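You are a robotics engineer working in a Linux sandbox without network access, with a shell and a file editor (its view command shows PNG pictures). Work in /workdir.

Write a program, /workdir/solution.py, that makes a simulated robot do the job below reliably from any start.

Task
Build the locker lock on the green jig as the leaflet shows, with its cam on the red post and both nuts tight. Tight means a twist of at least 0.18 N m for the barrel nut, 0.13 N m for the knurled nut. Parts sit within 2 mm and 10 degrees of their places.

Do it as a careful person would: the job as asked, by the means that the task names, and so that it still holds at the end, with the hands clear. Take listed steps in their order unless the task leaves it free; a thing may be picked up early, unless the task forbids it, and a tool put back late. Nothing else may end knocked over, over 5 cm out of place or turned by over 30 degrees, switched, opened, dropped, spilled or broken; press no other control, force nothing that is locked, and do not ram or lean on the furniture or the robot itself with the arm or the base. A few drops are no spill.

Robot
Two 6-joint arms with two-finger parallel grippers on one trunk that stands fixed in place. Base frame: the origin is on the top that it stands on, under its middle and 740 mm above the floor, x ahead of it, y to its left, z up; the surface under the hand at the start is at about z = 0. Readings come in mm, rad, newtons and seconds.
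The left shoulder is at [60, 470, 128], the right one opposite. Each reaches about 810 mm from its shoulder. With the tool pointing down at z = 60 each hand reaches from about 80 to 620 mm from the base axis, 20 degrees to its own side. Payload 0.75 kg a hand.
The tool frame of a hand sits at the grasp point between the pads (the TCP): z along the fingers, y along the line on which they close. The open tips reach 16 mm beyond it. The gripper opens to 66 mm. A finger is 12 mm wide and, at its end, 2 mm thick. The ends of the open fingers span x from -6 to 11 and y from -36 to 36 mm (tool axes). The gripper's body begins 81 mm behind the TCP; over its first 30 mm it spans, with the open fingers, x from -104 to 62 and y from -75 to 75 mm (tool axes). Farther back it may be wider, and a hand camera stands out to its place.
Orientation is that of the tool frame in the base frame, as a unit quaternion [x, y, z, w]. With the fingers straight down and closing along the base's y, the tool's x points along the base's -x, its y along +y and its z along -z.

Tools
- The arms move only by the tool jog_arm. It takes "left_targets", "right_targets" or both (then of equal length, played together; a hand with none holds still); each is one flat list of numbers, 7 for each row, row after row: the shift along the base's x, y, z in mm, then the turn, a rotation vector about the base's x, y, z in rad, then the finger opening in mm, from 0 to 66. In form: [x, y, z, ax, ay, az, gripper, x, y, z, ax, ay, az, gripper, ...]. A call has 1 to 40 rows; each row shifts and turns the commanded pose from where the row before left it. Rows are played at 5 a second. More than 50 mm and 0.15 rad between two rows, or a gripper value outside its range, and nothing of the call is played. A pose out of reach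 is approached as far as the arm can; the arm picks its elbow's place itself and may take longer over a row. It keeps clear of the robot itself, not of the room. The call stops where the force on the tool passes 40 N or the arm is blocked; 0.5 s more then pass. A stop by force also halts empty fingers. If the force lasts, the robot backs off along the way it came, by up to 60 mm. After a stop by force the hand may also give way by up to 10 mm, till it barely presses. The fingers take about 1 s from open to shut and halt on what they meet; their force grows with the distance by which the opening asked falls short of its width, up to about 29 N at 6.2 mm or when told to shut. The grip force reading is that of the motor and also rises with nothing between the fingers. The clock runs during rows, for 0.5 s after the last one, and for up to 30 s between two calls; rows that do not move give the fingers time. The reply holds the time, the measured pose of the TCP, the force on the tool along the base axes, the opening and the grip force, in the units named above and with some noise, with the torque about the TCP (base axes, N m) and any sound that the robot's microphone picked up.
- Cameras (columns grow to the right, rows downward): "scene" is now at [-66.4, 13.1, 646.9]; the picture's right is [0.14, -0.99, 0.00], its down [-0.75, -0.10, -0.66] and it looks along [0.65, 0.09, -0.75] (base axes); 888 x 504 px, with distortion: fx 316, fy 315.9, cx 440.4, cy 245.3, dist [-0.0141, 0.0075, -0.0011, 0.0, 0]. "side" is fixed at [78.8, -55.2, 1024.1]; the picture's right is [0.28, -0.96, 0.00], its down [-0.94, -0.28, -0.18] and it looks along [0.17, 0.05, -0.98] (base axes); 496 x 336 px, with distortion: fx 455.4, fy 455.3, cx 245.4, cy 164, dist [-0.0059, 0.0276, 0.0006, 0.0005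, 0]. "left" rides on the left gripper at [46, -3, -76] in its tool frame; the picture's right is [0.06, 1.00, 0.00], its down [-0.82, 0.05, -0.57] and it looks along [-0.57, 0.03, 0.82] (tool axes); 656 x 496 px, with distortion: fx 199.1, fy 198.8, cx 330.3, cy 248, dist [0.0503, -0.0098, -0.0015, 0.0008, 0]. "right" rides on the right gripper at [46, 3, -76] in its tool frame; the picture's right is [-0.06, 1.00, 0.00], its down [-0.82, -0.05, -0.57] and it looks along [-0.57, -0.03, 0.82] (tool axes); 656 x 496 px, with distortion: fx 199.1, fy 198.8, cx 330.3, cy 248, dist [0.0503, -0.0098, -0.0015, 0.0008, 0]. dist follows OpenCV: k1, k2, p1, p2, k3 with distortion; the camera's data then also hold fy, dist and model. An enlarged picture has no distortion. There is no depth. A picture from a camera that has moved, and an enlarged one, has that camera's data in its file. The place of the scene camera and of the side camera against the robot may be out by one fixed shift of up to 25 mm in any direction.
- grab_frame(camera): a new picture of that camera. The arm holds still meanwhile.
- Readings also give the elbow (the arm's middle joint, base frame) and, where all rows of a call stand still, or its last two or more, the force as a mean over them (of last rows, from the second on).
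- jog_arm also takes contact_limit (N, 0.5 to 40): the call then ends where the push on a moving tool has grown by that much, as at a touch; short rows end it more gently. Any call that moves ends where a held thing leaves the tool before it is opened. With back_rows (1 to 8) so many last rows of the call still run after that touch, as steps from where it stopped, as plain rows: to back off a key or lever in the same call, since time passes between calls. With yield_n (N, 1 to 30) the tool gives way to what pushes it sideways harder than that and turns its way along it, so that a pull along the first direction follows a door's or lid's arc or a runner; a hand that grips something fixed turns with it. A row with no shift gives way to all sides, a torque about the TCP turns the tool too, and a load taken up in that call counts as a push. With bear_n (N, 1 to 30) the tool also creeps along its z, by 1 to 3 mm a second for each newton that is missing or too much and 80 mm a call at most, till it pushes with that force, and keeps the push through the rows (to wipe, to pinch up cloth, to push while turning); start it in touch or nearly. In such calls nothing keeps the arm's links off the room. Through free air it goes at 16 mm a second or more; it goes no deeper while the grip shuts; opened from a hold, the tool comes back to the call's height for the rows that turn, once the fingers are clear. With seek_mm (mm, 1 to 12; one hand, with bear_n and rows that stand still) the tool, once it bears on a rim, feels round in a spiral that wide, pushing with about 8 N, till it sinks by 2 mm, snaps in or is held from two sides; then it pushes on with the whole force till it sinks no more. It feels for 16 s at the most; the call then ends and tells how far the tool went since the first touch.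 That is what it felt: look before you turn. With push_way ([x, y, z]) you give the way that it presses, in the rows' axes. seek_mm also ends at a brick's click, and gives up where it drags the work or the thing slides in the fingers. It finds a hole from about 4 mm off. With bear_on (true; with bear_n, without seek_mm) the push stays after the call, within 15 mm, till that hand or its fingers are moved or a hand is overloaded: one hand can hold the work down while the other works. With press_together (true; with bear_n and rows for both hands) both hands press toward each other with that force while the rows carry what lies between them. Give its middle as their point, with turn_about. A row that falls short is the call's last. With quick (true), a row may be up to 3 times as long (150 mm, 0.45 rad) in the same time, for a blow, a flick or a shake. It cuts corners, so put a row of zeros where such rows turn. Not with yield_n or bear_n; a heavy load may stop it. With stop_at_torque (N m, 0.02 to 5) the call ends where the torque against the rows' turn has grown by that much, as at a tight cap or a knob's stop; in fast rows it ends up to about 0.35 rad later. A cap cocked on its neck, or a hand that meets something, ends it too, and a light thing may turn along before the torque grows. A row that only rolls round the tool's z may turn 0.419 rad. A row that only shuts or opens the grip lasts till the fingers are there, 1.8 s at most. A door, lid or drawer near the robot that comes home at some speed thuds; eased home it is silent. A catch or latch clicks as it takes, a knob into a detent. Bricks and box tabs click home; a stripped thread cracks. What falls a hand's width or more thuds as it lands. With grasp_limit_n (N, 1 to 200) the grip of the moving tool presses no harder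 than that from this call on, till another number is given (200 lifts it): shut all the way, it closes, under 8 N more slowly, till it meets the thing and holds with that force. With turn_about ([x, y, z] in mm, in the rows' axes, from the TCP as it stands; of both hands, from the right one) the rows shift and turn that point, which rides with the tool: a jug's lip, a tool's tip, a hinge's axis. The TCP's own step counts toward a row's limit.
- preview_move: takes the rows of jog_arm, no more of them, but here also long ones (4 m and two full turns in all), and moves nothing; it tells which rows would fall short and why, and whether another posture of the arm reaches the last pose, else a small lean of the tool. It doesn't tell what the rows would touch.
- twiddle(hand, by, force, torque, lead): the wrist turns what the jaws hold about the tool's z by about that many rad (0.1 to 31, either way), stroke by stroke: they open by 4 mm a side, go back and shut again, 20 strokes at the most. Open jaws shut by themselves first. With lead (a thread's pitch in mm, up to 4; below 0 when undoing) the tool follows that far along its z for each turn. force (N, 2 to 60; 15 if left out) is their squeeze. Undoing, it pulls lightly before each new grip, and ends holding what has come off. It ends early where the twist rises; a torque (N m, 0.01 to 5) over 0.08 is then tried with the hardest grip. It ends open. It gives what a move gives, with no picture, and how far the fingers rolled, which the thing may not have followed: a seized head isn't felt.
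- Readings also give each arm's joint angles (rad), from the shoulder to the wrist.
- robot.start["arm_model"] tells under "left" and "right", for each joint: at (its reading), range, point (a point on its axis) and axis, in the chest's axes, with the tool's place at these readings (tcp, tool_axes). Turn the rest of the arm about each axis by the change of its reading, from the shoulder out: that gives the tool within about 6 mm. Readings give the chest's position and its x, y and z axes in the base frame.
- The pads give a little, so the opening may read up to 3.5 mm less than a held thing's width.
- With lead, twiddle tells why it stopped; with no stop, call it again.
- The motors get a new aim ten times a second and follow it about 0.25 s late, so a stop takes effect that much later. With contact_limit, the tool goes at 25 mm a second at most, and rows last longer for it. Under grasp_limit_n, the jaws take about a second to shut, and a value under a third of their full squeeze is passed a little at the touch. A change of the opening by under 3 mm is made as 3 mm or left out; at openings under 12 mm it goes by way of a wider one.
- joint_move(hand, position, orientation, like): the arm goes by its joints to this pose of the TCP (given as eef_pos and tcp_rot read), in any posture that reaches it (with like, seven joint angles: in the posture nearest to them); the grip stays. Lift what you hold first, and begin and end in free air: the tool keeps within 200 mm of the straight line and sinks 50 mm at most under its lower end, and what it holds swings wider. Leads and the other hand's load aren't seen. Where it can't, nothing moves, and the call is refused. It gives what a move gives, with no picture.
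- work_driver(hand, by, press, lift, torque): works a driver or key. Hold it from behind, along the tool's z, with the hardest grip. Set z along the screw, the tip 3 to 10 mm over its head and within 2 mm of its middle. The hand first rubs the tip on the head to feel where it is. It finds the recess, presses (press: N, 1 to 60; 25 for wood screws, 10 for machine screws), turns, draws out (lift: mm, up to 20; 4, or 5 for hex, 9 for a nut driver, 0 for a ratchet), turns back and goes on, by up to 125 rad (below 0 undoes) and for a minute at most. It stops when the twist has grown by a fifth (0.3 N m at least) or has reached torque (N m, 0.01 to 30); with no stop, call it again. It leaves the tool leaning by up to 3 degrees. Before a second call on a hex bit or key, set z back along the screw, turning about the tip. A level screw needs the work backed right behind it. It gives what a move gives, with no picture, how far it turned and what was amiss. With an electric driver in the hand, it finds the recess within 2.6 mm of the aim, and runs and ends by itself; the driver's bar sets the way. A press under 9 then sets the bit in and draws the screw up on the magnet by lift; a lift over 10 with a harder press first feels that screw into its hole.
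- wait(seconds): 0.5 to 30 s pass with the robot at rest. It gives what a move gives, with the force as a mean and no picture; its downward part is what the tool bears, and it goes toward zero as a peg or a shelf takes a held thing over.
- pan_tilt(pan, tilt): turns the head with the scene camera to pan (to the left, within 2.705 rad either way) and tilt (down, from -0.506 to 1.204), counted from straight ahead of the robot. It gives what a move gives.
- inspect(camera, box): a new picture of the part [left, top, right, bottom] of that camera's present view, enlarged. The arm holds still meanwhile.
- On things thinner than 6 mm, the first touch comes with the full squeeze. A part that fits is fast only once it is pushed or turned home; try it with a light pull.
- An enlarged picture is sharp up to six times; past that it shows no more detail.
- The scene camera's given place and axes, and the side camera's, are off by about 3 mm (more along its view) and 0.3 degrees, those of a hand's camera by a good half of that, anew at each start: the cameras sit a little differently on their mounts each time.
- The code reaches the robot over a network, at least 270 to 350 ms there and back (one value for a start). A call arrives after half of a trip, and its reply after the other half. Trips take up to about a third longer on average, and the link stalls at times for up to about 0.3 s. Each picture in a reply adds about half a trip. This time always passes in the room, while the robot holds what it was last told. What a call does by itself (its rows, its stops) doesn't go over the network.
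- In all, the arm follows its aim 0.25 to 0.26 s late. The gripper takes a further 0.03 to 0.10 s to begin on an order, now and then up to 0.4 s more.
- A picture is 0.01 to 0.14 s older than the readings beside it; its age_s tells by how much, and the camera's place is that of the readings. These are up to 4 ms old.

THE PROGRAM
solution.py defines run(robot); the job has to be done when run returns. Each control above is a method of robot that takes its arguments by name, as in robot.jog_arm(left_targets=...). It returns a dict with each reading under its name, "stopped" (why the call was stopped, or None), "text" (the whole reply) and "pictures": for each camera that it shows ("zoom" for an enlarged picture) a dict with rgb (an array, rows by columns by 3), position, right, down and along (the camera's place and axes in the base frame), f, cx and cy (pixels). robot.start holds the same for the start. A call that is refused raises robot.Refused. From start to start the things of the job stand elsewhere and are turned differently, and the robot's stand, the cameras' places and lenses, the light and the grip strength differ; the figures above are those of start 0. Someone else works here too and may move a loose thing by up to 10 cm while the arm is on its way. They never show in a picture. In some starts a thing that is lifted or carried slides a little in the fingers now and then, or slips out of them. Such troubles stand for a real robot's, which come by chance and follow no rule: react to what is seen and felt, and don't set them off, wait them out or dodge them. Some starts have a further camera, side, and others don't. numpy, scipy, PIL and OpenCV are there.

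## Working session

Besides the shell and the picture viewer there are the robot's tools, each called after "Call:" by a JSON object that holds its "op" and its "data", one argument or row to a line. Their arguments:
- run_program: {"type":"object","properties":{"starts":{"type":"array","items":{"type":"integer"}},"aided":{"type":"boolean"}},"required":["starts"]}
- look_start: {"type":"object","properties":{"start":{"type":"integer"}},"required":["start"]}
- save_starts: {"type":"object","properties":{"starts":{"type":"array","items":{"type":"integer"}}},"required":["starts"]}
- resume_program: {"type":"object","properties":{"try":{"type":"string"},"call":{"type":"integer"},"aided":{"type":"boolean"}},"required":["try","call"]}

Start 0 reads:
clock: 0.0
left_eef_pos: [328.4, 134.8, 278.9]
left_tcp_rot: [0.0, 1.0, 0.005, -0.004]
left_force: [-1.4, -0.2, -0.4]
left_wrist_torque: [0.03, -0.03, -0.01]
left_grip_width: 66.0
left_grasp_force: 0.2
left_joint angles: [0.895, 0.29, 0.0, 1.009, 0.0, 1.855, 0.894]
left_elbow: [149.1, 357.9, 397.9]
right_eef_pos: [334.1, -117.5, 230.3]
right_tcp_rot: [0.0, 1.0, -0.003, -0.004]
right_force: [-0.7, 0.3, -0.1]
right_wrist_torque: [-0.01, 0.02, 0.02]
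right_grip_width: 66.0
right_grasp_force: 0.0
right_joint angles: [0.909, 0.319, 0.0, 1.133, 0.002, 1.7, 0.909]
right_elbow: [153.0, -351.0, 393.9]
chest position: [0.0, 0.1, 128.1]
chest axes: [[1.0, 0.0004, 0.0], [-0.0004, 1.0, 0.0], [0.0, 0.0, 1.0]]
head pan, tilt: [0.14, 0.852]
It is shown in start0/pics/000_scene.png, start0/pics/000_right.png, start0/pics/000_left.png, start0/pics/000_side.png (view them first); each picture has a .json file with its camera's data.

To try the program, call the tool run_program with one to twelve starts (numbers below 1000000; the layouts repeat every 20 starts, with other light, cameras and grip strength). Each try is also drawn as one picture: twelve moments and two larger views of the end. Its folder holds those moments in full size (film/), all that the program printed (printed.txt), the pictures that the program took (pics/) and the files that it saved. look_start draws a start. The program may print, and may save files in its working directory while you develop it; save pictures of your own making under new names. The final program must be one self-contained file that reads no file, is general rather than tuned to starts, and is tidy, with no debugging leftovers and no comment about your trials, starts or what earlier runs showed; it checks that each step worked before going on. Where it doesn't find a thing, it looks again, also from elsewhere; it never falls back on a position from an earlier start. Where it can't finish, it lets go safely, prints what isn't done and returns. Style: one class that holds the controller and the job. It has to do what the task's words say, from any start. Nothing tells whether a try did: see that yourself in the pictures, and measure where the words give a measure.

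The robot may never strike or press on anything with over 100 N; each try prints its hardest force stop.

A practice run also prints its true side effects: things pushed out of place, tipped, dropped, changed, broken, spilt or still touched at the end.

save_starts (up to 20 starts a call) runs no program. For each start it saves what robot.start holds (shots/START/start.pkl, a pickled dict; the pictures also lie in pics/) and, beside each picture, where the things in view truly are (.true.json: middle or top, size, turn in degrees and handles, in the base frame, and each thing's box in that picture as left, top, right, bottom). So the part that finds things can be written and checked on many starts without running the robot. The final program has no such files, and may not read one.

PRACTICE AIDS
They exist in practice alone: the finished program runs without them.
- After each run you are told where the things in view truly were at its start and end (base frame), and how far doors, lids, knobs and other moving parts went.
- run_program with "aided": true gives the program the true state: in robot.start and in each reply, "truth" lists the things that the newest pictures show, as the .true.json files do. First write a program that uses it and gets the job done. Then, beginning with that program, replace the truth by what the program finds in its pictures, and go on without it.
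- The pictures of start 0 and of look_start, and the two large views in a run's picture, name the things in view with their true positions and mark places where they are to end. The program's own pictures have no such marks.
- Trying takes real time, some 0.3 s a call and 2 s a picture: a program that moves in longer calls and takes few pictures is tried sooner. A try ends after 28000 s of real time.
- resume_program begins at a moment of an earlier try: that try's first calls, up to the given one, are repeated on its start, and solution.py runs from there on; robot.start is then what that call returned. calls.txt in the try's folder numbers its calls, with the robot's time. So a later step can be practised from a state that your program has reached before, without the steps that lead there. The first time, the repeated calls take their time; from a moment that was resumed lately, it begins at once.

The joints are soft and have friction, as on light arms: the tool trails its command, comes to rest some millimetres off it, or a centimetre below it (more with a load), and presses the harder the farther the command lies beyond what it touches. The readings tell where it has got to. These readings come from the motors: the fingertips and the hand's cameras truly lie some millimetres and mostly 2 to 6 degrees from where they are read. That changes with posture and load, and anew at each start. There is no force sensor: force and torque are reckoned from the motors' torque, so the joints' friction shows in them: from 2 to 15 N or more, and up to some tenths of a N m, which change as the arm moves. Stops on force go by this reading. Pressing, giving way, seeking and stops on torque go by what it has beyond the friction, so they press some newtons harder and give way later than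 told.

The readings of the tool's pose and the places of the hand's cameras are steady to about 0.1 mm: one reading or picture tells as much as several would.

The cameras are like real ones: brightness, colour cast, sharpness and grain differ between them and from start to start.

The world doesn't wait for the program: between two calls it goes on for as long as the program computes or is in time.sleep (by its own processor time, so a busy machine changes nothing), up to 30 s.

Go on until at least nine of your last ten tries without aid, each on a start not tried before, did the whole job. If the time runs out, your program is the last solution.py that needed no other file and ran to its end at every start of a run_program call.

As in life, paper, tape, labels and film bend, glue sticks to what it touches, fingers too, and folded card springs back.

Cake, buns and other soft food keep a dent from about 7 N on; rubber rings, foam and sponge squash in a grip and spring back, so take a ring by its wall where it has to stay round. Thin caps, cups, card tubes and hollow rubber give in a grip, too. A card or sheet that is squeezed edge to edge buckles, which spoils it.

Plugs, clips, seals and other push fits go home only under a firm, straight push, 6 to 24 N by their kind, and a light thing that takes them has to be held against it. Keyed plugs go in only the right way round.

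```bash
cd /workdir; ls -laR . | head -50; for f in start0/pics/*.json; do echo $f; cat $f; echo; done; nproc; free -g; python3 -V
```

```text
.:
total 16
drwxr-xr-x  4 agent agent 4096 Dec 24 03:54 .
drwxr-xr-x 22 root  root  4096 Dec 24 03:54 ..
drwxr-xr-x  2 agent agent 4096 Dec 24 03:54 pics
drwxr-xr-x  3 agent agent 4096 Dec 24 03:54 start0

./pics:
total 8
drwxr-xr-x 2 agent agent 4096 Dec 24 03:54 .
drwxr-xr-x 4 agent agent 4096 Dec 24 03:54 ..

./start0:
total 12
drwxr-xr-x 3 agent agent 4096 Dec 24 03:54 .
drwxr-xr-x 4 agent agent 4096 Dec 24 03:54 ..
drwxr-xr-x 2 agent agent 4096 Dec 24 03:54 pics

./start0/pics:
total 1552
drwxr-xr-x 2 agent agent   4096 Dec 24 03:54 .
drwxr-xr-x 3 agent agent   4096 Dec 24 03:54 ..
-rw-r--r-- 1 agent agent    272 Jan  1  1970 000_left.json
-rw-r--r-- 1 agent agent 339057 Jan  1  1970 000_left.png
-rw-r--r-- 1 agent agent    276 Jan  1  1970 000_right.json
-rw-r--r-- 1 agent agent 417863 Jan  1  1970 000_right.png
-rw-r--r-- 1 agent agent    269 Jan  1  1970 000_scene.json
-rw-r--r-- 1 agent agent 559406 Jan  1  1970 000_scene.png
-rw-r--r-- 1 agent agent    273 Jan  1  1970 000_side.json
-rw-r--r-- 1 agent agent 238534 Jan  1  1970 000_side.png
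start0/pics/000_left.json
{"position": [283.2, 131.3, 355.1], "right": [-0.0586, 0.9982, 0.0104], "down": [0.821, 0.0422, 0.5694], "along": [0.5679, 0.0419, -0.822], "f": 199.1, "cx": 330.3, "cy": 248.0, "fy": 198.8, "dist": [0.0503, -0.0098, -0.0015, 0.0008, 0], "model": "radial", "age_s": 0.046}
start0/pics/000_right.json
{"position": [288.2, -113.8, 306.9], "right": [0.0597, 0.9982, -0.0081], "down": [0.8208, -0.0445, 0.5694], "along": [0.5681, -0.0406, -0.822], "f": 199.1, "cx": 330.3, "cy": 248.0, "fy": 198.8, "dist": [0.0503, -0.0098, -0.0015, 0.0008, 0], "model": "radial", "age_s": 0.036}
start0/pics/000_scene.json
{"position": [-66.4, 13.1, 646.9], "right": [0.1391, -0.9903, 0.0], "down": [-0.7456, -0.1047, -0.6581], "along": [0.6517, 0.0915, -0.753], "f": 316.0, "cx": 440.4, "cy": 245.3, "fy": 315.9, "dist": [-0.0141, 0.0075, -0.0011, 0.0, 0], "model": "radial", "age_s": 0.046}
start0/pics/000_side.json
{"position": [78.8, -55.2, 1024.1], "right": [0.2811, -0.9597, 0.0], "down": [-0.9443, -0.2766, -0.1785], "along": [0.1713, 0.0502, -0.9839], "f": 455.4, "cx": 245.4, "cy": 164.0, "fy": 455.3, "dist": [-0.0059, 0.0276, 0.0006, 0.0005, 0], "model": "radial", "age_s": 0.071}
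2
               total        used        free      shared  buff/cache   available
Mem:               3           0           3           0           0           3
Swap:              0           0           0
Python 3.13.15
```

View /workdir/start0/pics/000_scene.png

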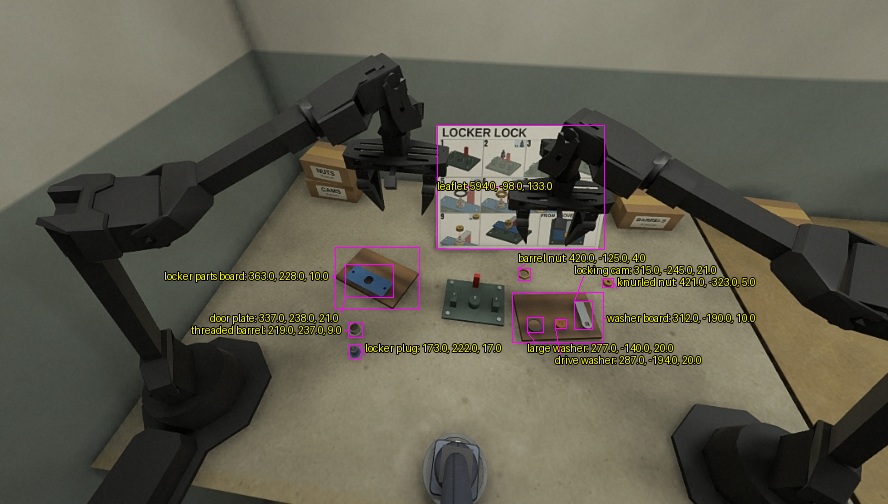

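View /workdir/start0/pics/000_right.png

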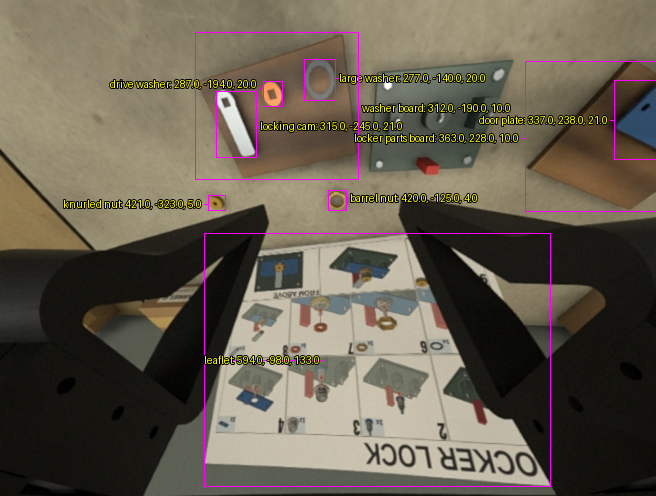

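View /workdir/start0/pics/000_left.png

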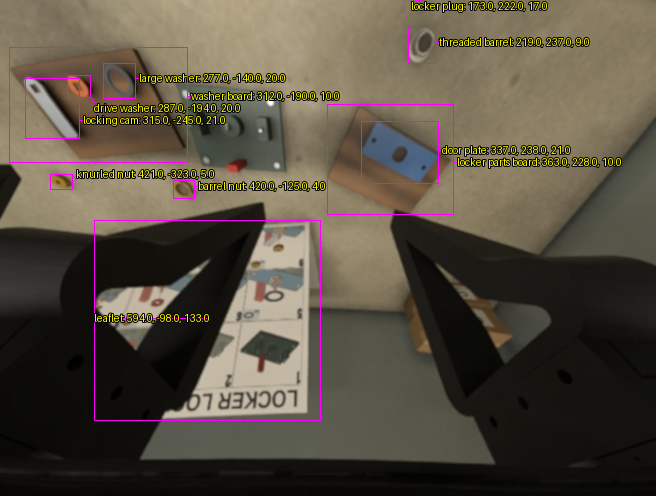

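View /workdir/start0/pics/000_side.png

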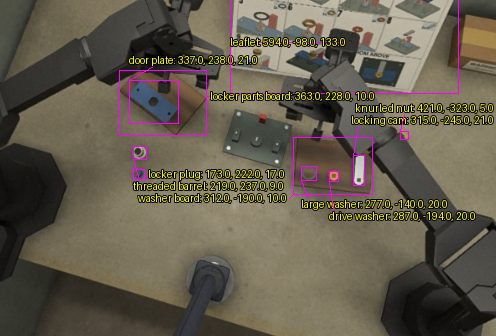

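Call:
{"op": "save_starts", "data": {
  "starts": [0,1,2,3,4,5,6,7,8,9,10,11,12,13,14,15,16,17,18,19]
}}

```text
shots/0: start.pkl, pics/000_scene.true.json, pics/000_right.true.json, pics/000_left.true.json, pics/000_side.true.json
shots/1: start.pkl, pics/000_scene.true.json, pics/000_right.true.json, pics/000_left.true.json, pics/000_side.true.json
shots/2: start.pkl, pics/000_scene.true.json, pics/000_right.true.json, pics/000_left.true.json, pics/000_side.true.json
shots/3: start.pkl, pics/000_scene.true.json, pics/000_right.true.json, pics/000_left.true.json, pics/000_side.true.json
shots/4: start.pkl, pics/000_scene.true.json, pics/000_right.true.json, pics/000_left.true.json, pics/000_side.true.json
shots/5: start.pkl, pics/000_scene.true.json, pics/000_right.true.json, pics/000_left.true.json, pics/000_side.true.json
shots/6: start.pkl, pics/000_scene.true.json, pics/000_right.true.json, pics/000_left.true.json, pics/000_side.true.json
shots/7: start.pkl, pics/000_scene.true.json, pics/000_right.true.json, pics/000_left.true.json, pics/000_side.true.json
shots/8: start.pkl, pics/000_scene.true.json, pics/000_right.true.json, pics/000_left.true.json, pics/000_side.true.json
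shots/9: start.pkl, pics/000_scene.true.json, pics/000_right.true.json, pics/000_left.true.json, pics/000_side.true.json
shots/10: start.pkl, pics/000_scene.true.json, pics/000_right.true.json, pics/000_left.true.json, pics/000_side.true.json
shots/11: start.pkl, pics/000_scene.true.json, pics/000_right.true.json, pics/000_left.true.json, pics/000_side.true.json
shots/12: start.pkl, pics/000_scene.true.json, pics/000_right.true.json, pics/000_left.true.json, pics/000_side.true.json
shots/13: start.pkl, pics/000_scene.true.json, pics/000_right.true.json, pics/000_left.true.json, pics/000_side.true.json
shots/14: start.pkl, pics/000_scene.true.json, pics/000_right.true.json, pics/000_left.true.json, pics/000_side.true.json
shots/15: start.pkl, pics/000_scene.true.json, pics/000_right.true.json, pics/000_left.true.json, pics/000_side.true.json
shots/16: start.pkl, pics/000_scene.true.json, pics/000_right.true.json, pics/000_left.true.json, pics/000_side.true.json
shots/17: start.pkl, pics/000_scene.true.json, pics/000_right.true.json, pics/000_left.true.json, pics/000_side.true.json
shots/18: start.pkl, pics/000_scene.true.json, pics/000_right.true.json, pics/000_left.true.json, pics/000_side.true.json
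shots/19: start.pkl, pics/000_scene.true.json, pics/000_right.true.json, pics/000_left.true.json, pics/000_side.true.json
```

```bash
cd /workdir; ls -R shots/0 shots/1; cat shots/0/pics/000_scene.true.json; python3 -c "
import pickle
d=pickle.load(open('shots/0/start.pkl','rb'))
for k,v in d.items():
    if k=='pictures':
        for c,p in v.items(): print(c,{a:(b if a!='rgb' else b.shape) for a,b in p.items()})
    else: print(k,v)
"; pip list 2>/dev/null
```

```text
shots/0:
pics
start.pkl

shots/0/pics:
000_left.json
000_left.png
000_left.true.json
000_right.json
000_right.png
000_right.true.json
000_scene.json
000_scene.png
000_scene.true.json
000_side.json
000_side.png
000_side.true.json

shots/1:
pics
start.pkl

shots/1/pics:
000_left.json
000_left.png
000_left.true.json
000_right.json
000_right.png
000_right.true.json
000_scene.json
000_scene.png
000_scene.true.json
000_side.json
000_side.png
000_side.true.json
{"time_s": 0.0, "things": [{"name": "locker plug", "centre": [173.0, 222.0, 17.0], "size": [21.0, 21.0, 35.0], "yaw": -6.0, "tilt": 0, "foot_top_z": [0.0, 35.0], "box": [349, 344, 361, 358]}, {"name": "threaded barrel", "centre": [219.0, 237.0, 9.0], "size": [29.0, 29.0, 17.0], "yaw": 173.0, "tilt": 0, "foot_top_z": [0.0, 17.0], "box": [348, 322, 362, 337]}, {"name": "door plate", "centre": [337.0, 238.0, 21.0], "size": [110.0, 44.0, 2.0], "yaw": -112.0, "tilt": 0, "foot_top_z": [20.0, 23.0], "box": [345, 264, 393, 297]}, {"name": "large washer", "centre": [277.0, -140.0, 20.0], "size": [32.0, 32.0, 2.0], "yaw": -80.0, "tilt": 0, "foot_top_z": [19.0, 21.0], "box": [527, 317, 543, 332]}, {"name": "drive washer", "centre": [287.0, -194.0, 20.0], "size": [21.0, 21.0, 2.0], "yaw": -80.0, "tilt": 0, "foot_top_z": [19.0, 21.0], "box": [555, 319, 566, 328]}, {"name":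 "locking cam", "centre": [315.0, -245.0, 21.0], "size": [21.0, 66.0, 3.0], "yaw": -80.0, "tilt": 0, "foot_top_z": [19.0, 22.0], "box": [574, 301, 592, 329]}, {"name": "barrel nut", "centre": [420.0, -125.0, 4.0], "size": [27.0, 31.0, 7.0], "yaw": -144.0, "tilt": 0, "foot_top_z": [0.0, 7.0], "box": [518, 268, 530, 280]}, {"name": "knurled nut", "centre": [421.0, -323.0, 5.0], "size": [22.0, 22.0, 9.0], "yaw": -96.0, "tilt": 0, "foot_top_z": [0.0, 9.0], "box": [602, 278, 613, 287]}, {"name": "washer board", "centre": [312.0, -190.0, 10.0], "size": [170.0, 110.0, 19.0], "yaw": -80.0, "tilt": 0, "foot_top_z": [0.0, 19.0], "box": [512, 292, 603, 342]}, {"name": "leaflet", "centre": [594.0, -98.0, 133.0], "size": [420.0, 193.0, 265.0], "yaw": -82.0, "tilt": 0, "foot_top_z": [0.0, 265.0], "box": [437, 125, 604, 249]}, {"name": "locker parts board", "centre": [363.0, 228.0, 10.0], "size": [170.0, 110.0, 20.0], "yaw": -112.0, "tilt": 0, "foot_top_z": [0.0, 20.0], "box": [335, 247, 419, 309]}]}stopped None
text clock: 0.0
left_eef_pos: [328.4, 134.8, 278.9]
left_tcp_rot: [0.0, 1.0, 0.005, -0.004]
left_force: [-1.4, -0.2, -0.4]
left_wrist_torque: [0.03, -0.03, -0.01]
left_grip_width: 66.0
left_grasp_force: 0.2
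left_joint angles: [0.895, 0.29, 0.0, 1.009, 0.0, 1.855, 0.894]
left_elbow: [149.1, 357.9, 397.9]
right_eef_pos: [334.1, -117.5, 230.3]
right_tcp_rot: [0.0, 1.0, -0.003, -0.004]
right_force: [-0.7, 0.3, -0.1]
right_wrist_torque: [-0.01, 0.02, 0.02]
right_grip_width: 66.0
right_grasp_force: 0.0
right_joint angles: [0.909, 0.319, 0.0, 1.133, 0.002, 1.7, 0.909]
right_elbow: [153.0, -351.0, 393.9]
chest position: [0.0, 0.1, 128.1]
chest axes: [[1.0, 0.0004, 0.0], [-0.0004, 1.0, 0.0], [0.0, 0.0, 1.0]]
head pan, tilt: [0.14, 0.852]
clock 0.0
left_eef_pos [328.4, 134.8, 278.9]
left_tcp_rot [0.0, 1.0, 0.005, -0.004]
left_force [-1.4, -0.2, -0.4]
left_wrist_torque [0.03, -0.03, -0.01]
left_grip_width 66.0
left_grasp_force 0.2
left_joint angles [0.895, 0.29, 0.0, 1.009, 0.0, 1.855, 0.894]
left_elbow [149.1, 357.9, 397.9]
right_eef_pos [334.1, -117.5, 230.3]
right_tcp_rot [0.0, 1.0, -0.003, -0.004]
right_force [-0.7, 0.3, -0.1]
right_wrist_torque [-0.01, 0.02, 0.02]
right_grip_width 66.0
right_grasp_force 0.0
right_joint angles [0.909, 0.319, 0.0, 1.133, 0.002, 1.7, 0.909]
right_elbow [153.0, -351.0, 393.9]
chest position [0.0, 0.1, 128.1]
chest axes [[1.0, 0.0004, 0.0], [-0.0004, 1.0, 0.0], [0.0, 0.0, 1.0]]
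head pan, tilt [0.14, 0.852]
scene {'position': array([-66.4,  13.1, 646.9]), 'right': array([ 0.1391, -0.9903,  0.    ]), 'down': array([-0.7456, -0.1047, -0.6581]), 'along': array([ 0.6517,  0.0915, -0.753 ]), 'f': 316.0, 'cx': 440.4, 'cy': 245.3, 'fy': 315.9, 'dist': array([-0.0141,  0.0075, -0.0011,  0.    ,  0.    ]), 'model': 'radial', 'age_s': 0.046, 'rgb': (504, 888, 3)}
right {'position': array([ 288.2, -113.8,  306.9]), 'right': array([ 0.0597,  0.9982, -0.0081]), 'down': array([ 0.8208, -0.0445,  0.5694]), 'along': array([ 0.5681, -0.0406, -0.822 ]), 'f': 199.1, 'cx': 330.3, 'cy': 248.0, 'fy': 198.8, 'dist': array([ 0.0503, -0.0098, -0.0015,  0.0008,  0.    ]), 'model': 'radial', 'age_s': 0.036, 'rgb': (496, 656, 3)}
left {'position': array([283.2, 131.3, 355.1]), 'right': array([-0.0586,  0.9982,  0.0104]), 'down': array([0.821 , 0.0422, 0.5694]), 'along': array([ 0.5679,  0.0419, -0.822 ]), 'f': 199.1, 'cx': 330.3, 'cy': 248.0, 'fy': 198.8, 'dist': array([ 0.0503, -0.0098, -0.0015,  0.0008,  0.    ]), 'model': 'radial', 'age_s': 0.046, 'rgb': (496, 656, 3)}
side {'position': array([  78.8,  -55.2, 1024.1]), 'right': array([ 0.2811, -0.9597,  0.    ]), 'down': array([-0.9443, -0.2766, -0.1785]), 'along': array([ 0.1713,  0.0502, -0.9839]), 'f': 455.4, 'cx': 245.4, 'cy': 164.0, 'fy': 455.3, 'dist': array([-0.0059,  0.0276,  0.0006,  0.0005,  0.    ]), 'model': 'radial', 'age_s': 0.071, 'rgb': (336, 496, 3)}
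arm_model {'left': {'at': [0.89605, 0.29042, 0.0, 1.00932, -0.00017, 1.85546, 0.89396], 'range': [[-3.05433, 3.05433], [-1.81514, 1.22173], [0.0, 0.0], [0.03491, 3.10669], [-3.05433, 3.05433], [-1.8326, 2.19911], [-3.05433, 3.05433]], 'point': [[60.0, 470.0, -48.0], [60.0, 470.0, 0.0], [60.0, 470.0, 0.0], [149.3, 358.4, 270.4], [269.7, 207.9, 324.0], [329.9, 132.6, 350.7], [329.0, 133.8, 246.0]], 'axis': [[0.0, 0.0, -1.0], [0.7809, 0.6246, 0.0], [0.0, 0.0, 0.0], [0.7809, 0.6246, 0.0], [-0.6018, 0.7524, -0.2677], [0.7809, 0.6247, 0.0002], [0.0084, -0.0108, 0.9999]], 'slides': [False, False, False, False, False, False, False], 'tcp': [328.3, 134.8, 151.0], 'tool_axes': [[-1.0, 0.0012, 0.0076], [0.0013, 0.9999, 0.0107], [-0.0076, 0.0108, -0.9999]]}, 'right': {'at': [0.90914, 0.31922, 0.0, 1.13185, 0.00209, 1.70082, 0.90879], 'range': [[-3.05433, 3.05433], [-1.81514, 1.22173], [0.0, 0.0], [0.03491, 3.10669], [-3.05433, 3.05433], [-1.8326, 2.19911], [-3.05433, 3.05433]], 'point': [[60.0, -470.0, -48.0], [60.0, -470.0, 0.0], [60.0, -470.0, 0.0], [152.6, -351.1, 266.2], [274.6, -194.4, 290.1], [335.6, -116.1, 302.0], [334.8, -116.8, 197.3]], 'axis': [[0.0, 0.0, 1.0], [-0.7889, 0.6145, 0.0], [0.0, 0.0, 0.0], [-0.7889, 0.6145, 0.0], [0.6101, 0.7833, 0.1194], [-0.7891, 0.6143, 0.0021], [-0.008, -0.0068, -0.9999]], 'slides': [False, False, False, False, False, False, False], 'tcp': [334.1, -117.5, 102.3], 'tool_axes': [[-1.0, 0.0002, 0.0072], [0.0002, 1.0, -0.0068], [-0.0072, -0.0068, -1.0]]}}
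```

```bash
cd /workdir; python3 -c "
import numpy, scipy, cv2, PIL; print(numpy.__version__, scipy.__version__, cv2.__version__, PIL.__version__)
import importlib
for m in ['matplotlib','sklearn','torch','numba','skimage']:
    try: importlib.import_module(m); print(m,'ok')
    except Exception as e: print(m,'no')
"; which gcc g++ cc clang; df -h /workdir
python3 - <<'E'
import json,glob,pickle,numpy as np
from PIL import Image
for s in range(20):
    T={}
    for f in glob.glob(f'shots/{s}/pics/*.true.json'):
        for t in json.load(open(f))['things']: T[t['name']]=t
    d=pickle.load(open(f'shots/{s}/start.pkl','rb'))
    print('==',s,d['left_eef_pos'],d['right_eef_pos'],d['head pan, tilt'],list(d['pictures']))
    for n,t in sorted(T.items()): print('  ',n,t['centre'],t['size'],t['yaw'],t['foot_top_z'])
for k in range(0,20,4):
    ims=[np.array(Image.open(f'shots/{s}/pics/000_scene.png')) for s in range(k,k+4)]
    Image.fromarray(np.vstack([np.hstack(ims[:2]),np.hstack(ims[2:])])).save(f'/tmp/m{k}.png')
E
```

```text
2.3.5 1.16.1 4.12.0 12.3.0
matplotlib no
sklearn no
torch no
numba no
skimage no
Filesystem      Size  Used Avail Use% Mounted on
/dev/vda        252G  1.5G   80G   2% /
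== 0 [328.4, 134.8, 278.9] [334.1, -117.5, 230.3] [0.14, 0.852] ['scene', 'right', 'left', 'side']
   barrel nut [420.0, -125.0, 4.0] [27.0, 31.0, 7.0] -144.0 [0.0, 7.0]
   door plate [337.0, 238.0, 21.0] [110.0, 44.0, 2.0] -112.0 [20.0, 23.0]
   drive washer [287.0, -194.0, 20.0] [21.0, 21.0, 2.0] -80.0 [19.0, 21.0]
   knurled nut [421.0, -323.0, 5.0] [22.0, 22.0, 9.0] -96.0 [0.0, 9.0]
   large washer [277.0, -140.0, 20.0] [32.0, 32.0, 2.0] -80.0 [19.0, 21.0]
   leaflet [594.0, -98.0, 133.0] [420.0, 193.0, 265.0] -82.0 [0.0, 265.0]
   locker parts board [363.0, 228.0, 10.0] [170.0, 110.0, 20.0] -112.0 [0.0, 20.0]
   locker plug [173.0, 222.0, 17.0] [21.0, 21.0, 35.0] -6.0 [0.0, 35.0]
   locking cam [315.0, -245.0, 21.0] [21.0, 66.0, 3.0] -80.0 [19.0, 22.0]
   threaded barrel [219.0, 237.0, 9.0] [29.0, 29.0, 17.0] 173.0 [0.0, 17.0]
   washer board [312.0, -190.0, 10.0] [170.0, 110.0, 19.0] -80.0 [0.0, 19.0]
== 1 [331.1, 255.9, 231.3] [348.7, -62.0, 228.8] [-0.347, 1.045] ['scene', 'right', 'left', 'side']
   barrel nut [345.0, 162.0, 4.0] [27.0, 31.0, 7.0] 103.0 [0.0, 7.0]
   door plate [196.0, 226.0, 21.0] [110.0, 44.0, 2.0] -89.0 [20.0, 23.0]
   drive washer [143.0, -211.0, 20.0] [21.0, 21.0, 2.0] -106.0 [19.0, 21.0]
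   knurled nut [200.0, -36.0, 13.0] [22.0, 22.0, 9.0] 121.0 [8.0, 17.0]
   large washer [158.0, -158.0, 20.0] [32.0, 32.0, 2.0] -106.0 [19.0, 21.0]
   leaflet [507.0, 51.0, 133.0] [420.0, 193.0, 265.0] -84.0 [0.0, 265.0]
   locker parts board [224.0, 227.0, 10.0] [170.0, 110.0, 20.0] -89.0 [0.0, 20.0]
   locker plug [236.0, 18.0, 25.0] [21.0, 21.0, 35.0] 93.0 [8.0, 43.0]
   locking cam [146.0, -269.0, 21.0] [21.0, 66.0, 3.0] -106.0 [19.0, 22.0]
   sealed carton [570.0, 430.0, 33.0] [150.0, 100.0, 65.0] -94.0 [0.0, 65.0]
   threaded barrel [101.0, 151.0, 9.0] [29.0, 29.0, 17.0] 30.0 [0.0, 17.0]
   washer board [168.0, -218.0, 10.0] [170.0, 110.0, 19.0] -106.0 [0.0, 19.0]
== 2 [309.6, 172.6, 290.4] [330.8, -126.3, 229.5] [-0.077, 1.103] ['scene', 'right', 'left', 'side']
   barrel nut [161.0, -293.0, 4.0] [27.0, 31.0, 7.0] -121.0 [0.0, 7.0]
   door plate [190.0, 248.0, 21.0] [110.0, 44.0, 2.0] -88.0 [20.0, 23.0]
   drive washer [304.0, -139.0, 20.0] [21.0, 21.0, 2.0] -83.0 [19.0, 21.0]
   knurled nut [143.0, 10.0, 5.0] [22.0, 22.0, 9.0] -113.0 [0.0, 9.0]
   large washer [297.0, -84.0, 20.0] [32.0, 32.0, 2.0] -83.0 [19.0, 21.0]
   leaflet [515.0, -16.0, 133.0] [420.0, 193.0, 265.0] -88.0 [0.0, 265.0]
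   locker parts board [218.0, 249.0, 10.0] [170.0, 110.0, 20.0] -88.0 [0.0, 20.0]
   locker plug [274.0, 178.0, 27.0] [21.0, 21.0, 35.0] -89.0 [10.0, 45.0]
   locking cam [329.0, -191.0, 21.0] [21.0, 66.0, 3.0] -83.0 [19.0, 22.0]
   threaded barrel [333.0, 132.0, 9.0] [29.0, 29.0, 17.0] -1.0 [0.0, 17.0]
   washer board [329.0, -136.0, 10.0] [170.0, 110.0, 19.0] -83.0 [0.0, 19.0]
== 3 [306.5, 178.3, 291.6] [315.2, -161.3, 230.8] [-0.054, 0.941] ['scene', 'right', 'left', 'side']
   barrel nut [353.0, -48.0, 4.0] [27.0, 31.0, 7.0] 154.0 [0.0, 7.0]
   door plate [180.0, 202.0, 21.0] [110.0, 44.0, 2.0] -87.0 [20.0, 23.0]
   drive washer [253.0, -224.0, 20.0] [21.0, 21.0, 2.0] -111.0 [19.0, 21.0]
   knurled nut [271.0, 33.0, 15.0] [22.0, 22.0, 9.0] 148.0 [7.0, 22.0]
   large washer [273.0, -172.0, 20.0] [32.0, 32.0, 2.0] -111.0 [19.0, 21.0]
   leaflet [517.0, -72.0, 133.0] [420.0, 193.0, 265.0] -94.0 [0.0, 265.0]
   locker parts board [208.0, 203.0, 10.0] [170.0, 110.0, 20.0] -87.0 [0.0, 20.0]
   locker plug [249.0, 88.0, 8.0] [21.0, 21.0, 35.0] 179.0 [-9.0, 25.0]
   locking cam [251.0, -282.0, 21.0] [21.0, 66.0, 3.0] -111.0 [19.0, 22.0]
   sealed carton [570.0, -460.0, 33.0] [150.0, 100.0, 65.0] -86.0 [0.0, 65.0]
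   threaded barrel [420.0, 270.0, 9.0] [29.0, 29.0, 17.0] -11.0 [0.0, 17.0]
   washer board [277.0, -233.0, 10.0] [170.0, 110.0, 19.0] -111.0 [0.0, 19.0]
== 4 [282.8, 348.6, 322.9] [396.1, -470.7, 204.3] [0.099, 1.201] ['scene', 'right', 'left', 'side']
   barrel nut [188.0, -49.0, 4.0] [27.0, 31.0, 7.0] -29.0 [0.0, 7.0]
   door plate [91.0, 253.0, 21.0] [110.0, 44.0, 2.0] -93.0 [20.0, 23.0]
   drive washer [110.0, -175.0, 20.0] [21.0, 21.0, 2.0] -90.0 [19.0, 21.0]
   knurled nut [-18.0, -135.0, 5.0] [22.0, 22.0, 9.0] -27.0 [0.0, 9.0]
   large washer [110.0, -120.0, 20.0] [32.0, 32.0, 2.0] -90.0 [19.0, 21.0]
   leaflet [353.0, 105.0, 133.0] [420.0, 193.0, 265.0] -94.0 [0.0, 265.0]
   locker parts board [119.0, 251.0, 10.0] [170.0, 110.0, 20.0] -93.0 [0.0, 20.0]
   locker plug [16.0, 181.0, 17.0] [21.0, 21.0, 35.0] 164.0 [0.0, 35.0]
   locking cam [128.0, -230.0, 21.0] [21.0, 66.0, 3.0] -90.0 [19.0, 22.0]
   sealed carton [470.0, 480.0, 33.0] [150.0, 100.0, 65.0] -94.0 [0.0, 65.0]
   threaded barrel [80.0, 347.0, 15.0] [29.0, 29.0, 17.0] -20.0 [-2.0, 31.0]
   washer board [136.0, -175.0, 10.0] [170.0, 110.0, 19.0] -90.0 [0.0, 19.0]
== 5 [275.1, 93.3, 284.6] [364.9, -204.4, 230.4] [0.318, 1.201] ['scene', 'right', 'left', 'side']
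   barrel nut [247.0, -115.0, 4.0] [27.0, 31.0, 7.0] 87.0 [0.0, 7.0]
   door plate [151.0, 161.0, 21.0] [110.0, 44.0, 2.0] -90.0 [20.0, 23.0]
   drive washer [176.0, -234.0, 20.0] [21.0, 21.0, 2.0] -93.0 [19.0, 21.0]
   knurled nut [-9.0, -120.0, 5.0] [22.0, 22.0, 9.0] -150.0 [0.0, 9.0]
   large washer [179.0, -179.0, 20.0] [32.0, 32.0, 2.0] -93.0 [19.0, 21.0]
   leaflet [430.0, 77.0, 133.0] [420.0, 193.0, 265.0] -101.0 [0.0, 265.0]
   locker parts board [179.0, 161.0, 10.0] [170.0, 110.0, 20.0] -90.0 [0.0, 20.0]
   locker plug [214.0, 135.0, 27.0] [21.0, 21.0, 35.0] 72.0 [10.0, 45.0]
   locking cam [191.0, -290.0, 21.0] [21.0, 66.0, 3.0] -93.0 [19.0, 22.0]
   sealed carton [520.0, 424.0, 98.0] [150.0, 100.0, 65.0] -99.0 [65.0, 130.0]
   threaded barrel [190.0, 356.0, 9.0] [29.0, 29.0, 17.0] -141.0 [0.0, 17.0]
   washer board [202.0, -236.0, 10.0] [170.0, 110.0, 19.0] -93.0 [0.0, 19.0]
== 6 [330.1, 129.8, 257.5] [340.5, -98.0, 229.3] [0.223, 0.922] ['scene', 'right', 'left', 'side']
   barrel nut [348.0, -51.0, 4.0] [27.0, 31.0, 7.0] -123.0 [0.0, 7.0]
   door plate [146.0, 244.0, 21.0] [110.0, 44.0, 2.0] -74.0 [20.0, 23.0]
   drive washer [207.0, -199.0, 20.0] [21.0, 21.0, 2.0] -87.0 [19.0, 21.0]
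   knurled nut [338.0, -104.0, 5.0] [22.0, 22.0, 9.0] 144.0 [0.0, 9.0]
   large washer [204.0, -144.0, 20.0] [32.0, 32.0, 2.0] -87.0 [19.0, 21.0]
   leaflet [560.0, 106.0, 133.0] [420.0, 193.0, 265.0] -85.0 [0.0, 265.0]
   locker parts board [173.0, 252.0, 10.0] [170.0, 110.0, 20.0] -74.0 [0.0, 20.0]
   locker plug [362.0, 57.0, 17.0] [21.0, 21.0, 35.0] -116.0 [0.0, 35.0]
   locking cam [228.0, -253.0, 21.0] [21.0, 66.0, 3.0] -87.0 [19.0, 22.0]
   threaded barrel [365.0, 160.0, 9.0] [29.0, 29.0, 17.0] 30.0 [0.0, 17.0]
   washer board [232.0, -198.0, 10.0] [170.0, 110.0, 19.0] -87.0 [0.0, 19.0]
== 7 [345.2, 79.8, 229.3] [329.4, -130.4, 230.5] [-0.166, 1.115] ['scene', 'right', 'left', 'side']
   barrel nut [314.0, -174.0, 4.0] [27.0, 31.0, 7.0] -57.0 [0.0, 7.0]
   door plate [180.0, 196.0, 21.0] [110.0, 44.0, 2.0] -117.0 [20.0, 23.0]
   drive washer [111.0, -235.0, 20.0] [21.0, 21.0, 2.0] -64.0 [19.0, 21.0]
   knurled nut [343.0, -294.0, 5.0] [22.0, 22.0, 9.0] -36.0 [0.0, 9.0]
   large washer [87.0, -186.0, 20.0] [32.0, 32.0, 2.0] -64.0 [19.0, 21.0]
   leaflet [508.0, -19.0, 133.0] [420.0, 193.0, 265.0] -87.0 [0.0, 265.0]
   locker parts board [205.0, 183.0, 10.0] [170.0, 110.0, 20.0] -117.0 [0.0, 20.0]
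   locker plug [217.0, 144.0, 27.0] [21.0, 21.0, 35.0] 126.0 [10.0, 45.0]
   locking cam [152.0, -277.0, 21.0] [21.0, 66.0, 3.0] -64.0 [19.0, 22.0]
   sealed carton [570.0, 424.0, 98.0] [150.0, 100.0, 65.0] -99.0 [65.0, 130.0]
   threaded barrel [296.0, -91.0, 9.0] [29.0, 29.0, 17.0] 38.0 [0.0, 17.0]
   washer board [135.0, -224.0, 10.0] [170.0, 110.0, 19.0] -64.0 [0.0, 19.0]
== 8 [360.5, 212.8, 230.3] [280.8, -70.7, 267.1] [-0.04, 1.101] ['scene', 'right', 'left', 'side']
   barrel nut [177.0, 90.0, 4.0] [27.0, 31.0, 7.0] 35.0 [0.0, 7.0]
   door plate [307.0, 190.0, 21.0] [110.0, 44.0, 2.0] -90.0 [20.0, 23.0]
   drive washer [328.0, -186.0, 20.0] [21.0, 21.0, 2.0] -103.0 [19.0, 21.0]
   knurled nut [200.0, -76.0, 5.0] [22.0, 22.0, 9.0] 81.0 [0.0, 9.0]
   large washer [340.0, -133.0, 20.0] [32.0, 32.0, 2.0] -103.0 [19.0, 21.0]
   leaflet [591.0, -34.0, 133.0] [420.0, 193.0, 265.0] -99.0 [0.0, 265.0]
   locker parts board [335.0, 190.0, 10.0] [170.0, 110.0, 20.0] -90.0 [0.0, 20.0]
   locker plug [410.0, 69.0, 17.0] [21.0, 21.0, 35.0] -51.0 [0.0, 35.0]
   locking cam [333.0, -244.0, 21.0] [21.0, 66.0, 3.0] -103.0 [19.0, 22.0]
   sealed carton [670.0, 430.0, 33.0] [150.0, 100.0, 65.0] -94.0 [0.0, 65.0]
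   threaded barrel [226.0, -14.0, 9.0] [29.0, 29.0, 17.0] 65.0 [0.0, 17.0]
   washer board [353.0, -192.0, 10.0] [170.0, 110.0, 19.0] -103.0 [0.0, 19.0]
== 9 [310.3, 171.1, 285.5] [333.8, -118.3, 230.1] [0.012, 1.065] ['scene', 'right', 'left', 'side']
   barrel nut [128.0, -168.0, 14.0] [27.0, 31.0, 7.0] 136.0 [10.0, 17.0]
   door plate [242.0, 200.0, 21.0] [110.0, 44.0, 2.0] -54.0 [20.0, 23.0]
   drive washer [105.0, -169.0, 20.0] [21.0, 21.0, 2.0] -104.0 [19.0, 21.0]
   knurled nut [298.0, -382.0, 5.0] [22.0, 22.0, 9.0] -83.0 [0.0, 9.0]
   large washer [119.0, -116.0, 20.0] [32.0, 32.0, 2.0] -104.0 [19.0, 21.0]
   leaflet [493.0, -96.0, 133.0] [420.0, 193.0, 265.0] -93.0 [0.0, 265.0]
   locker parts board [265.0, 216.0, 10.0] [170.0, 110.0, 20.0] -54.0 [0.0, 20.0]
   locker plug [208.0, 322.0, 8.0] [21.0, 21.0, 35.0] 67.0 [-7.0, 23.0]
   locking cam [110.0, -227.0, 21.0] [21.0, 66.0, 3.0] -104.0 [19.0, 22.0]
   sealed carton [570.0, 430.0, 33.0] [150.0, 100.0, 65.0] -94.0 [0.0, 65.0]
   threaded barrel [283.0, 45.0, 15.0] [29.0, 29.0, 17.0] -128.0 [-3.0, 32.0]
   washer board [130.0, -175.0, 10.0] [170.0, 110.0, 19.0] -104.0 [0.0, 19.0]
== 10 [319.1, 154.1, 230.3] [271.5, -101.9, 284.6] [-0.213, 1.084] ['scene', 'right', 'left', 'side']
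   barrel nut [323.0, -240.0, 4.0] [27.0, 31.0, 7.0] -27.0 [0.0, 7.0]
   door plate [262.0, 176.0, 21.0] [110.0, 44.0, 2.0] -103.0 [20.0, 23.0]
   drive washer [101.0, -207.0, 20.0] [21.0, 21.0, 2.0] -82.0 [19.0, 21.0]
   knurled nut [273.0, 12.0, 13.0] [22.0, 22.0, 9.0] 22.0 [8.0, 17.0]
   large washer [94.0, -152.0, 20.0] [32.0, 32.0, 2.0] -82.0 [19.0, 21.0]
   leaflet [490.0, -3.0, 133.0] [420.0, 193.0, 265.0] -91.0 [0.0, 265.0]
   locker parts board [289.0, 170.0, 10.0] [170.0, 110.0, 20.0] -103.0 [0.0, 20.0]
   locker plug [308.0, 320.0, 17.0] [21.0, 21.0, 35.0] -109.0 [0.0, 35.0]
   locking cam [127.0, -259.0, 21.0] [21.0, 66.0, 3.0] -82.0 [19.0, 22.0]
   sealed carton [570.0, 430.0, 33.0] [150.0, 100.0, 65.0] -94.0 [0.0, 65.0]
   threaded barrel [135.0, 32.0, 9.0] [29.0, 29.0, 17.0] 140.0 [0.0, 17.0]
   washer board [127.0, -203.0, 10.0] [170.0, 110.0, 19.0] -82.0 [0.0, 19.0]
== 11 [318.4, 154.9, 230.8] [322.0, -148.1, 263.6] [-0.319, 1.168] ['scene', 'right', 'left', 'side']
   barrel nut [97.0, -47.0, 4.0] [27.0, 31.0, 7.0] 70.0 [0.0, 7.0]
   door plate [203.0, 166.0, 21.0] [110.0, 44.0, 2.0] -74.0 [20.0, 23.0]
   drive washer [349.0, -236.0, 20.0] [21.0, 21.0, 2.0] -110.0 [19.0, 21.0]
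   knurled nut [219.0, -51.0, 5.0] [22.0, 22.0, 9.0] 6.0 [0.0, 9.0]
   large washer [368.0, -184.0, 20.0] [32.0, 32.0, 2.0] -110.0 [19.0, 21.0]
   leaflet [615.0, -17.0, 133.0] [420.0, 193.0, 265.0] -88.0 [0.0, 265.0]
   locker parts board [230.0, 173.0, 10.0] [170.0, 110.0, 20.0] -74.0 [0.0, 20.0]
   locker plug [356.0, 103.0, 17.0] [21.0, 21.0, 35.0] 35.0 [0.0, 35.0]
   locking cam [348.0, -294.0, 21.0] [21.0, 66.0, 3.0] -110.0 [19.0, 22.0]
   threaded barrel [452.0, -20.0, 9.0] [29.0, 29.0, 17.0] -148.0 [0.0, 17.0]
   washer board [374.0, -245.0, 10.0] [170.0, 110.0, 19.0] -110.0 [0.0, 19.0]
== 12 [404.5, 358.2, 261.5] [395.9, -469.9, 204.4] [0.211, 1.161] ['scene', 'right', 'left', 'side']
   barrel nut [-5.0, -166.0, 4.0] [27.0, 31.0, 7.0] -57.0 [0.0, 7.0]
   door plate [72.0, 281.0, 21.0] [110.0, 44.0, 2.0] -119.0 [20.0, 23.0]
   drive washer [93.0, -138.0, 20.0] [21.0, 21.0, 2.0] -97.0 [19.0, 21.0]
   knurled nut [72.0, -334.0, 5.0] [22.0, 22.0, 9.0] -86.0 [0.0, 9.0]
   large washer [99.0, -83.0, 20.0] [32.0, 32.0, 2.0] -97.0 [19.0, 21.0]
   leaflet [403.0, 55.0, 133.0] [420.0, 193.0, 265.0] -93.0 [0.0, 265.0]
   locker parts board [97.0, 268.0, 10.0] [170.0, 110.0, 20.0] -119.0 [0.0, 20.0]
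   locker plug [227.0, 200.0, 17.0] [21.0, 21.0, 35.0] 42.0 [0.0, 35.0]
   locking cam [105.0, -195.0, 21.0] [21.0, 66.0, 3.0] -97.0 [19.0, 22.0]
   sealed carton [470.0, -725.0, 33.0] [150.0, 100.0, 65.0] -94.0 [0.0, 65.0]
   threaded barrel [166.0, 340.0, 14.0] [29.0, 29.0, 17.0] -13.0 [-2.0, 30.0]
== 13 [350.9, 51.7, 229.0] [303.9, -287.9, 344.2] [-0.106, 1.117] ['scene', 'right', 'left', 'side']
   barrel nut [262.0, -250.0, 4.0] [27.0, 31.0, 7.0] -153.0 [0.0, 7.0]
   door plate [159.0, 202.0, 21.0] [110.0, 44.0, 2.0] -96.0 [20.0, 23.0]
   drive washer [77.0, -237.0, 20.0] [21.0, 21.0, 2.0] -66.0 [19.0, 21.0]
   knurled nut [296.0, 150.0, 5.0] [22.0, 22.0, 9.0] -179.0 [0.0, 9.0]
   large washer [55.0, -187.0, 20.0] [32.0, 32.0, 2.0] -66.0 [19.0, 21.0]
   leaflet [486.0, 24.0, 133.0] [420.0, 193.0, 265.0] -89.0 [0.0, 265.0]
   locker parts board [186.0, 199.0, 10.0] [170.0, 110.0, 20.0] -96.0 [0.0, 20.0]
   locker plug [238.0, 9.0, 25.0] [21.0, 21.0, 35.0] -129.0 [8.0, 43.0]
   locking cam [116.0, -280.0, 21.0] [21.0, 66.0, 3.0] -66.0 [19.0, 22.0]
   sealed carton [570.0, -460.0, 33.0] [150.0, 100.0, 65.0] -86.0 [0.0, 65.0]
   threaded barrel [337.0, 0.0, 9.0] [29.0, 29.0, 17.0] 132.0 [0.0, 17.0]
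   washer board [101.0, -227.0, 10.0] [170.0, 110.0, 19.0] -66.0 [0.0, 19.0]
== 14 [289.2, 31.4, 270.5] [335.1, -249.6, 231.4] [0.014, 1.089] ['scene', 'right', 'left', 'side']
   barrel nut [122.0, -258.0, 4.0] [27.0, 31.0, 7.0] 52.0 [0.0, 7.0]
   door plate [208.0, 224.0, 21.0] [110.0, 44.0, 2.0] -75.0 [20.0, 23.0]
   drive washer [214.0, -233.0, 20.0] [21.0, 21.0, 2.0] -96.0 [19.0, 21.0]
   knurled nut [237.0, -31.0, 13.0] [22.0, 22.0, 9.0] 170.0 [8.0, 17.0]
   large washer [220.0, -178.0, 20.0] [32.0, 32.0, 2.0] -96.0 [19.0, 21.0]
   leaflet [493.0, -76.0, 133.0] [420.0, 193.0, 265.0] -94.0 [0.0, 265.0]
   locker parts board [235.0, 231.0, 10.0] [170.0, 110.0, 20.0] -75.0 [0.0, 20.0]
   locker plug [350.0, 53.0, 17.0] [21.0, 21.0, 35.0] 92.0 [0.0, 35.0]
   locking cam [228.0, -289.0, 21.0] [21.0, 66.0, 3.0] -96.0 [19.0, 22.0]
   sealed carton [570.0, -460.0, 33.0] [150.0, 100.0, 65.0] -86.0 [0.0, 65.0]
   threaded barrel [292.0, 95.0, 9.0] [29.0, 29.0, 17.0] 48.0 [0.0, 17.0]
   washer board [240.0, -235.0, 10.0] [170.0, 110.0, 19.0] -96.0 [0.0, 19.0]
== 15 [348.5, 66.7, 228.7] [304.0, -181.9, 295.5] [-0.003, 1.15] ['scene', 'right', 'left', 'side']
   barrel nut [91.0, -341.0, 4.0] [27.0, 31.0, 7.0] -174.0 [0.0, 7.0]
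   door plate [167.0, 245.0, 21.0] [110.0, 44.0, 2.0] -59.0 [20.0, 23.0]
   drive washer [160.0, -149.0, 20.0] [21.0, 21.0, 2.0] -108.0 [19.0, 21.0]
   knurled nut [151.0, 129.0, 5.0] [22.0, 22.0, 9.0] -11.0 [0.0, 9.0]
   large washer [177.0, -97.0, 20.0] [32.0, 32.0, 2.0] -108.0 [19.0, 21.0]
   leaflet [443.0, 158.0, 133.0] [420.0, 193.0, 265.0] -89.0 [0.0, 265.0]
   locker parts board [190.0, 259.0, 10.0] [170.0, 110.0, 20.0] -59.0 [0.0, 20.0]
   locker plug [276.0, 92.0, 17.0] [21.0, 21.0, 35.0] 145.0 [0.0, 35.0]
   locking cam [161.0, -207.0, 21.0] [21.0, 66.0, 3.0] -108.0 [19.0, 22.0]
   sealed carton [520.0, -410.0, 33.0] [150.0, 100.0, 65.0] -86.0 [0.0, 65.0]
   threaded barrel [251.0, 40.0, 9.0] [29.0, 29.0, 17.0] 86.0 [0.0, 17.0]
   washer board [185.0, -157.0, 10.0] [170.0, 110.0, 19.0] -108.0 [0.0, 19.0]
== 16 [346.8, 72.5, 229.2] [300.2, -188.3, 272.1] [0.099, 1.126] ['scene', 'right', 'left', 'side']
   barrel nut [151.0, -152.0, 4.0] [27.0, 31.0, 7.0] 40.0 [0.0, 7.0]
   door plate [126.0, 157.0, 21.0] [110.0, 44.0, 2.0] -78.0 [20.0, 23.0]
   drive washer [222.0, -195.0, 20.0] [21.0, 21.0, 2.0] -86.0 [19.0, 21.0]
   knurled nut [357.0, -246.0, 5.0] [22.0, 22.0, 9.0] -51.0 [0.0, 9.0]
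   large washer [218.0, -140.0, 20.0] [32.0, 32.0, 2.0] -86.0 [19.0, 21.0]
   leaflet [525.0, -75.0, 133.0] [420.0, 193.0, 265.0] -88.0 [0.0, 265.0]
   locker parts board [154.0, 163.0, 10.0] [170.0, 110.0, 20.0] -78.0 [0.0, 20.0]
   locker plug [349.0, 94.0, 17.0] [21.0, 21.0, 35.0] 71.0 [0.0, 35.0]
   locking cam [244.0, -249.0, 21.0] [21.0, 66.0, 3.0] -86.0 [19.0, 22.0]
   sealed carton [570.0, 424.0, 98.0] [150.0, 100.0, 65.0] -99.0 [65.0, 130.0]
   threaded barrel [368.0, -171.0, 9.0] [29.0, 29.0, 17.0] -136.0 [0.0, 17.0]
   washer board [248.0, -193.0, 10.0] [170.0, 110.0, 19.0] -86.0 [0.0, 19.0]
== 17 [303.3, 182.5, 284.5] [350.5, -51.5, 228.1] [0.206, 1.101] ['scene', 'right', 'left', 'side']
   barrel nut [401.0, 85.0, 4.0] [27.0, 31.0, 7.0] -77.0 [0.0, 7.0]
   door plate [299.0, 233.0, 21.0] [110.0, 44.0, 2.0] -77.0 [20.0, 23.0]
   drive washer [299.0, -212.0, 20.0] [21.0, 21.0, 2.0] -64.0 [19.0, 21.0]
   knurled nut [179.0, 65.0, 5.0] [22.0, 22.0, 9.0] 109.0 [0.0, 9.0]
   large washer [275.0, -163.0, 20.0] [32.0, 32.0, 2.0] -64.0 [19.0, 21.0]
   leaflet [551.0, 96.0, 133.0] [420.0, 193.0, 265.0] -86.0 [0.0, 265.0]
   locker parts board [327.0, 239.0, 10.0] [170.0, 110.0, 20.0] -77.0 [0.0, 20.0]
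   locker plug [117.0, 144.0, 17.0] [21.0, 21.0, 35.0] -47.0 [0.0, 35.0]
   locking cam [341.0, -253.0, 21.0] [21.0, 66.0, 3.0] -64.0 [19.0, 22.0]
   threaded barrel [388.0, 263.0, 14.0] [29.0, 29.0, 17.0] 162.0 [-2.0, 31.0]
   washer board [323.0, -200.0, 10.0] [170.0, 110.0, 19.0] -64.0 [0.0, 19.0]
== 18 [322.8, 146.6, 230.4] [317.7, -157.2, 230.5] [-0.295, 1.056] ['scene', 'right', 'left', 'side']
   barrel nut [316.0, -290.0, 4.0] [27.0, 31.0, 7.0] -135.0 [0.0, 7.0]
   door plate [138.0, 226.0, 21.0] [110.0, 44.0, 2.0] -110.0 [20.0, 23.0]
   drive washer [219.0, -132.0, 20.0] [21.0, 21.0, 2.0] -93.0 [19.0, 21.0]
   knurled nut [339.0, -61.0, 5.0] [22.0, 22.0, 9.0] 173.0 [0.0, 9.0]
   large washer [222.0, -77.0, 20.0] [32.0, 32.0, 2.0] -93.0 [19.0, 21.0]
   leaflet [573.0, 13.0, 133.0] [420.0, 193.0, 265.0] -91.0 [0.0, 265.0]
   locker parts board [164.0, 216.0, 10.0] [170.0, 110.0, 20.0] -110.0 [0.0, 20.0]
   locker plug [225.0, 116.0, 8.0] [21.0, 21.0, 35.0] -97.0 [-8.0, 25.0]
   locking cam [235.0, -188.0, 21.0] [21.0, 66.0, 3.0] -93.0 [19.0, 22.0]
   sealed carton [620.0, -410.0, 33.0] [150.0, 100.0, 65.0] -86.0 [0.0, 65.0]
   threaded barrel [421.0, -28.0, 9.0] [29.0, 29.0, 17.0] -17.0 [0.0, 17.0]
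   washer board [245.0, -133.0, 10.0] [170.0, 110.0, 19.0] -93.0 [0.0, 19.0]
== 19 [313.5, 165.6, 231.2] [333.0, -120.3, 259.5] [0.002, 1.054] ['scene', 'right', 'left', 'side']
   barrel nut [200.0, -210.0, 4.0] [27.0, 31.0, 7.0] -24.0 [0.0, 7.0]
   door plate [126.0, 171.0, 21.0] [110.0, 44.0, 2.0] -104.0 [20.0, 23.0]
   drive washer [294.0, -188.0, 20.0] [21.0, 21.0, 2.0] -110.0 [19.0, 21.0]
   knurled nut [121.0, -2.0, 5.0] [22.0, 22.0, 9.0] -138.0 [0.0, 9.0]
   large washer [313.0, -136.0, 20.0] [32.0, 32.0, 2.0] -110.0 [19.0, 21.0]
   leaflet [553.0, -51.0, 133.0] [420.0, 193.0, 265.0] -86.0 [0.0, 265.0]
   locker parts board [153.0, 164.0, 10.0] [170.0, 110.0, 20.0] -104.0 [0.0, 20.0]
   locker plug [213.0, 232.0, 27.0] [21.0, 21.0, 35.0] 167.0 [10.0, 45.0]
   locking cam [293.0, -246.0, 21.0] [21.0, 66.0, 3.0] -110.0 [19.0, 22.0]
   threaded barrel [407.0, 145.0, 9.0] [29.0, 29.0, 17.0] 55.0 [0.0, 17.0]
   washer board [319.0, -196.0, 10.0] [170.0, 110.0, 19.0] -110.0 [0.0, 19.0]which: no gcc in (/usr/local/sbin:/usr/local/bin:/usr/sbin:/usr/bin:/sbin:/bin)
which: no g++ in (/usr/local/sbin:/usr/local/bin:/usr/sbin:/usr/bin:/sbin:/bin)
which: no cc in (/usr/local/sbin:/usr/local/bin:/usr/sbin:/usr/bin:/sbin:/bin)
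which: no clang in (/usr/local/sbin:/usr/local/bin:/usr/sbin:/usr/bin:/sbin:/bin)
```

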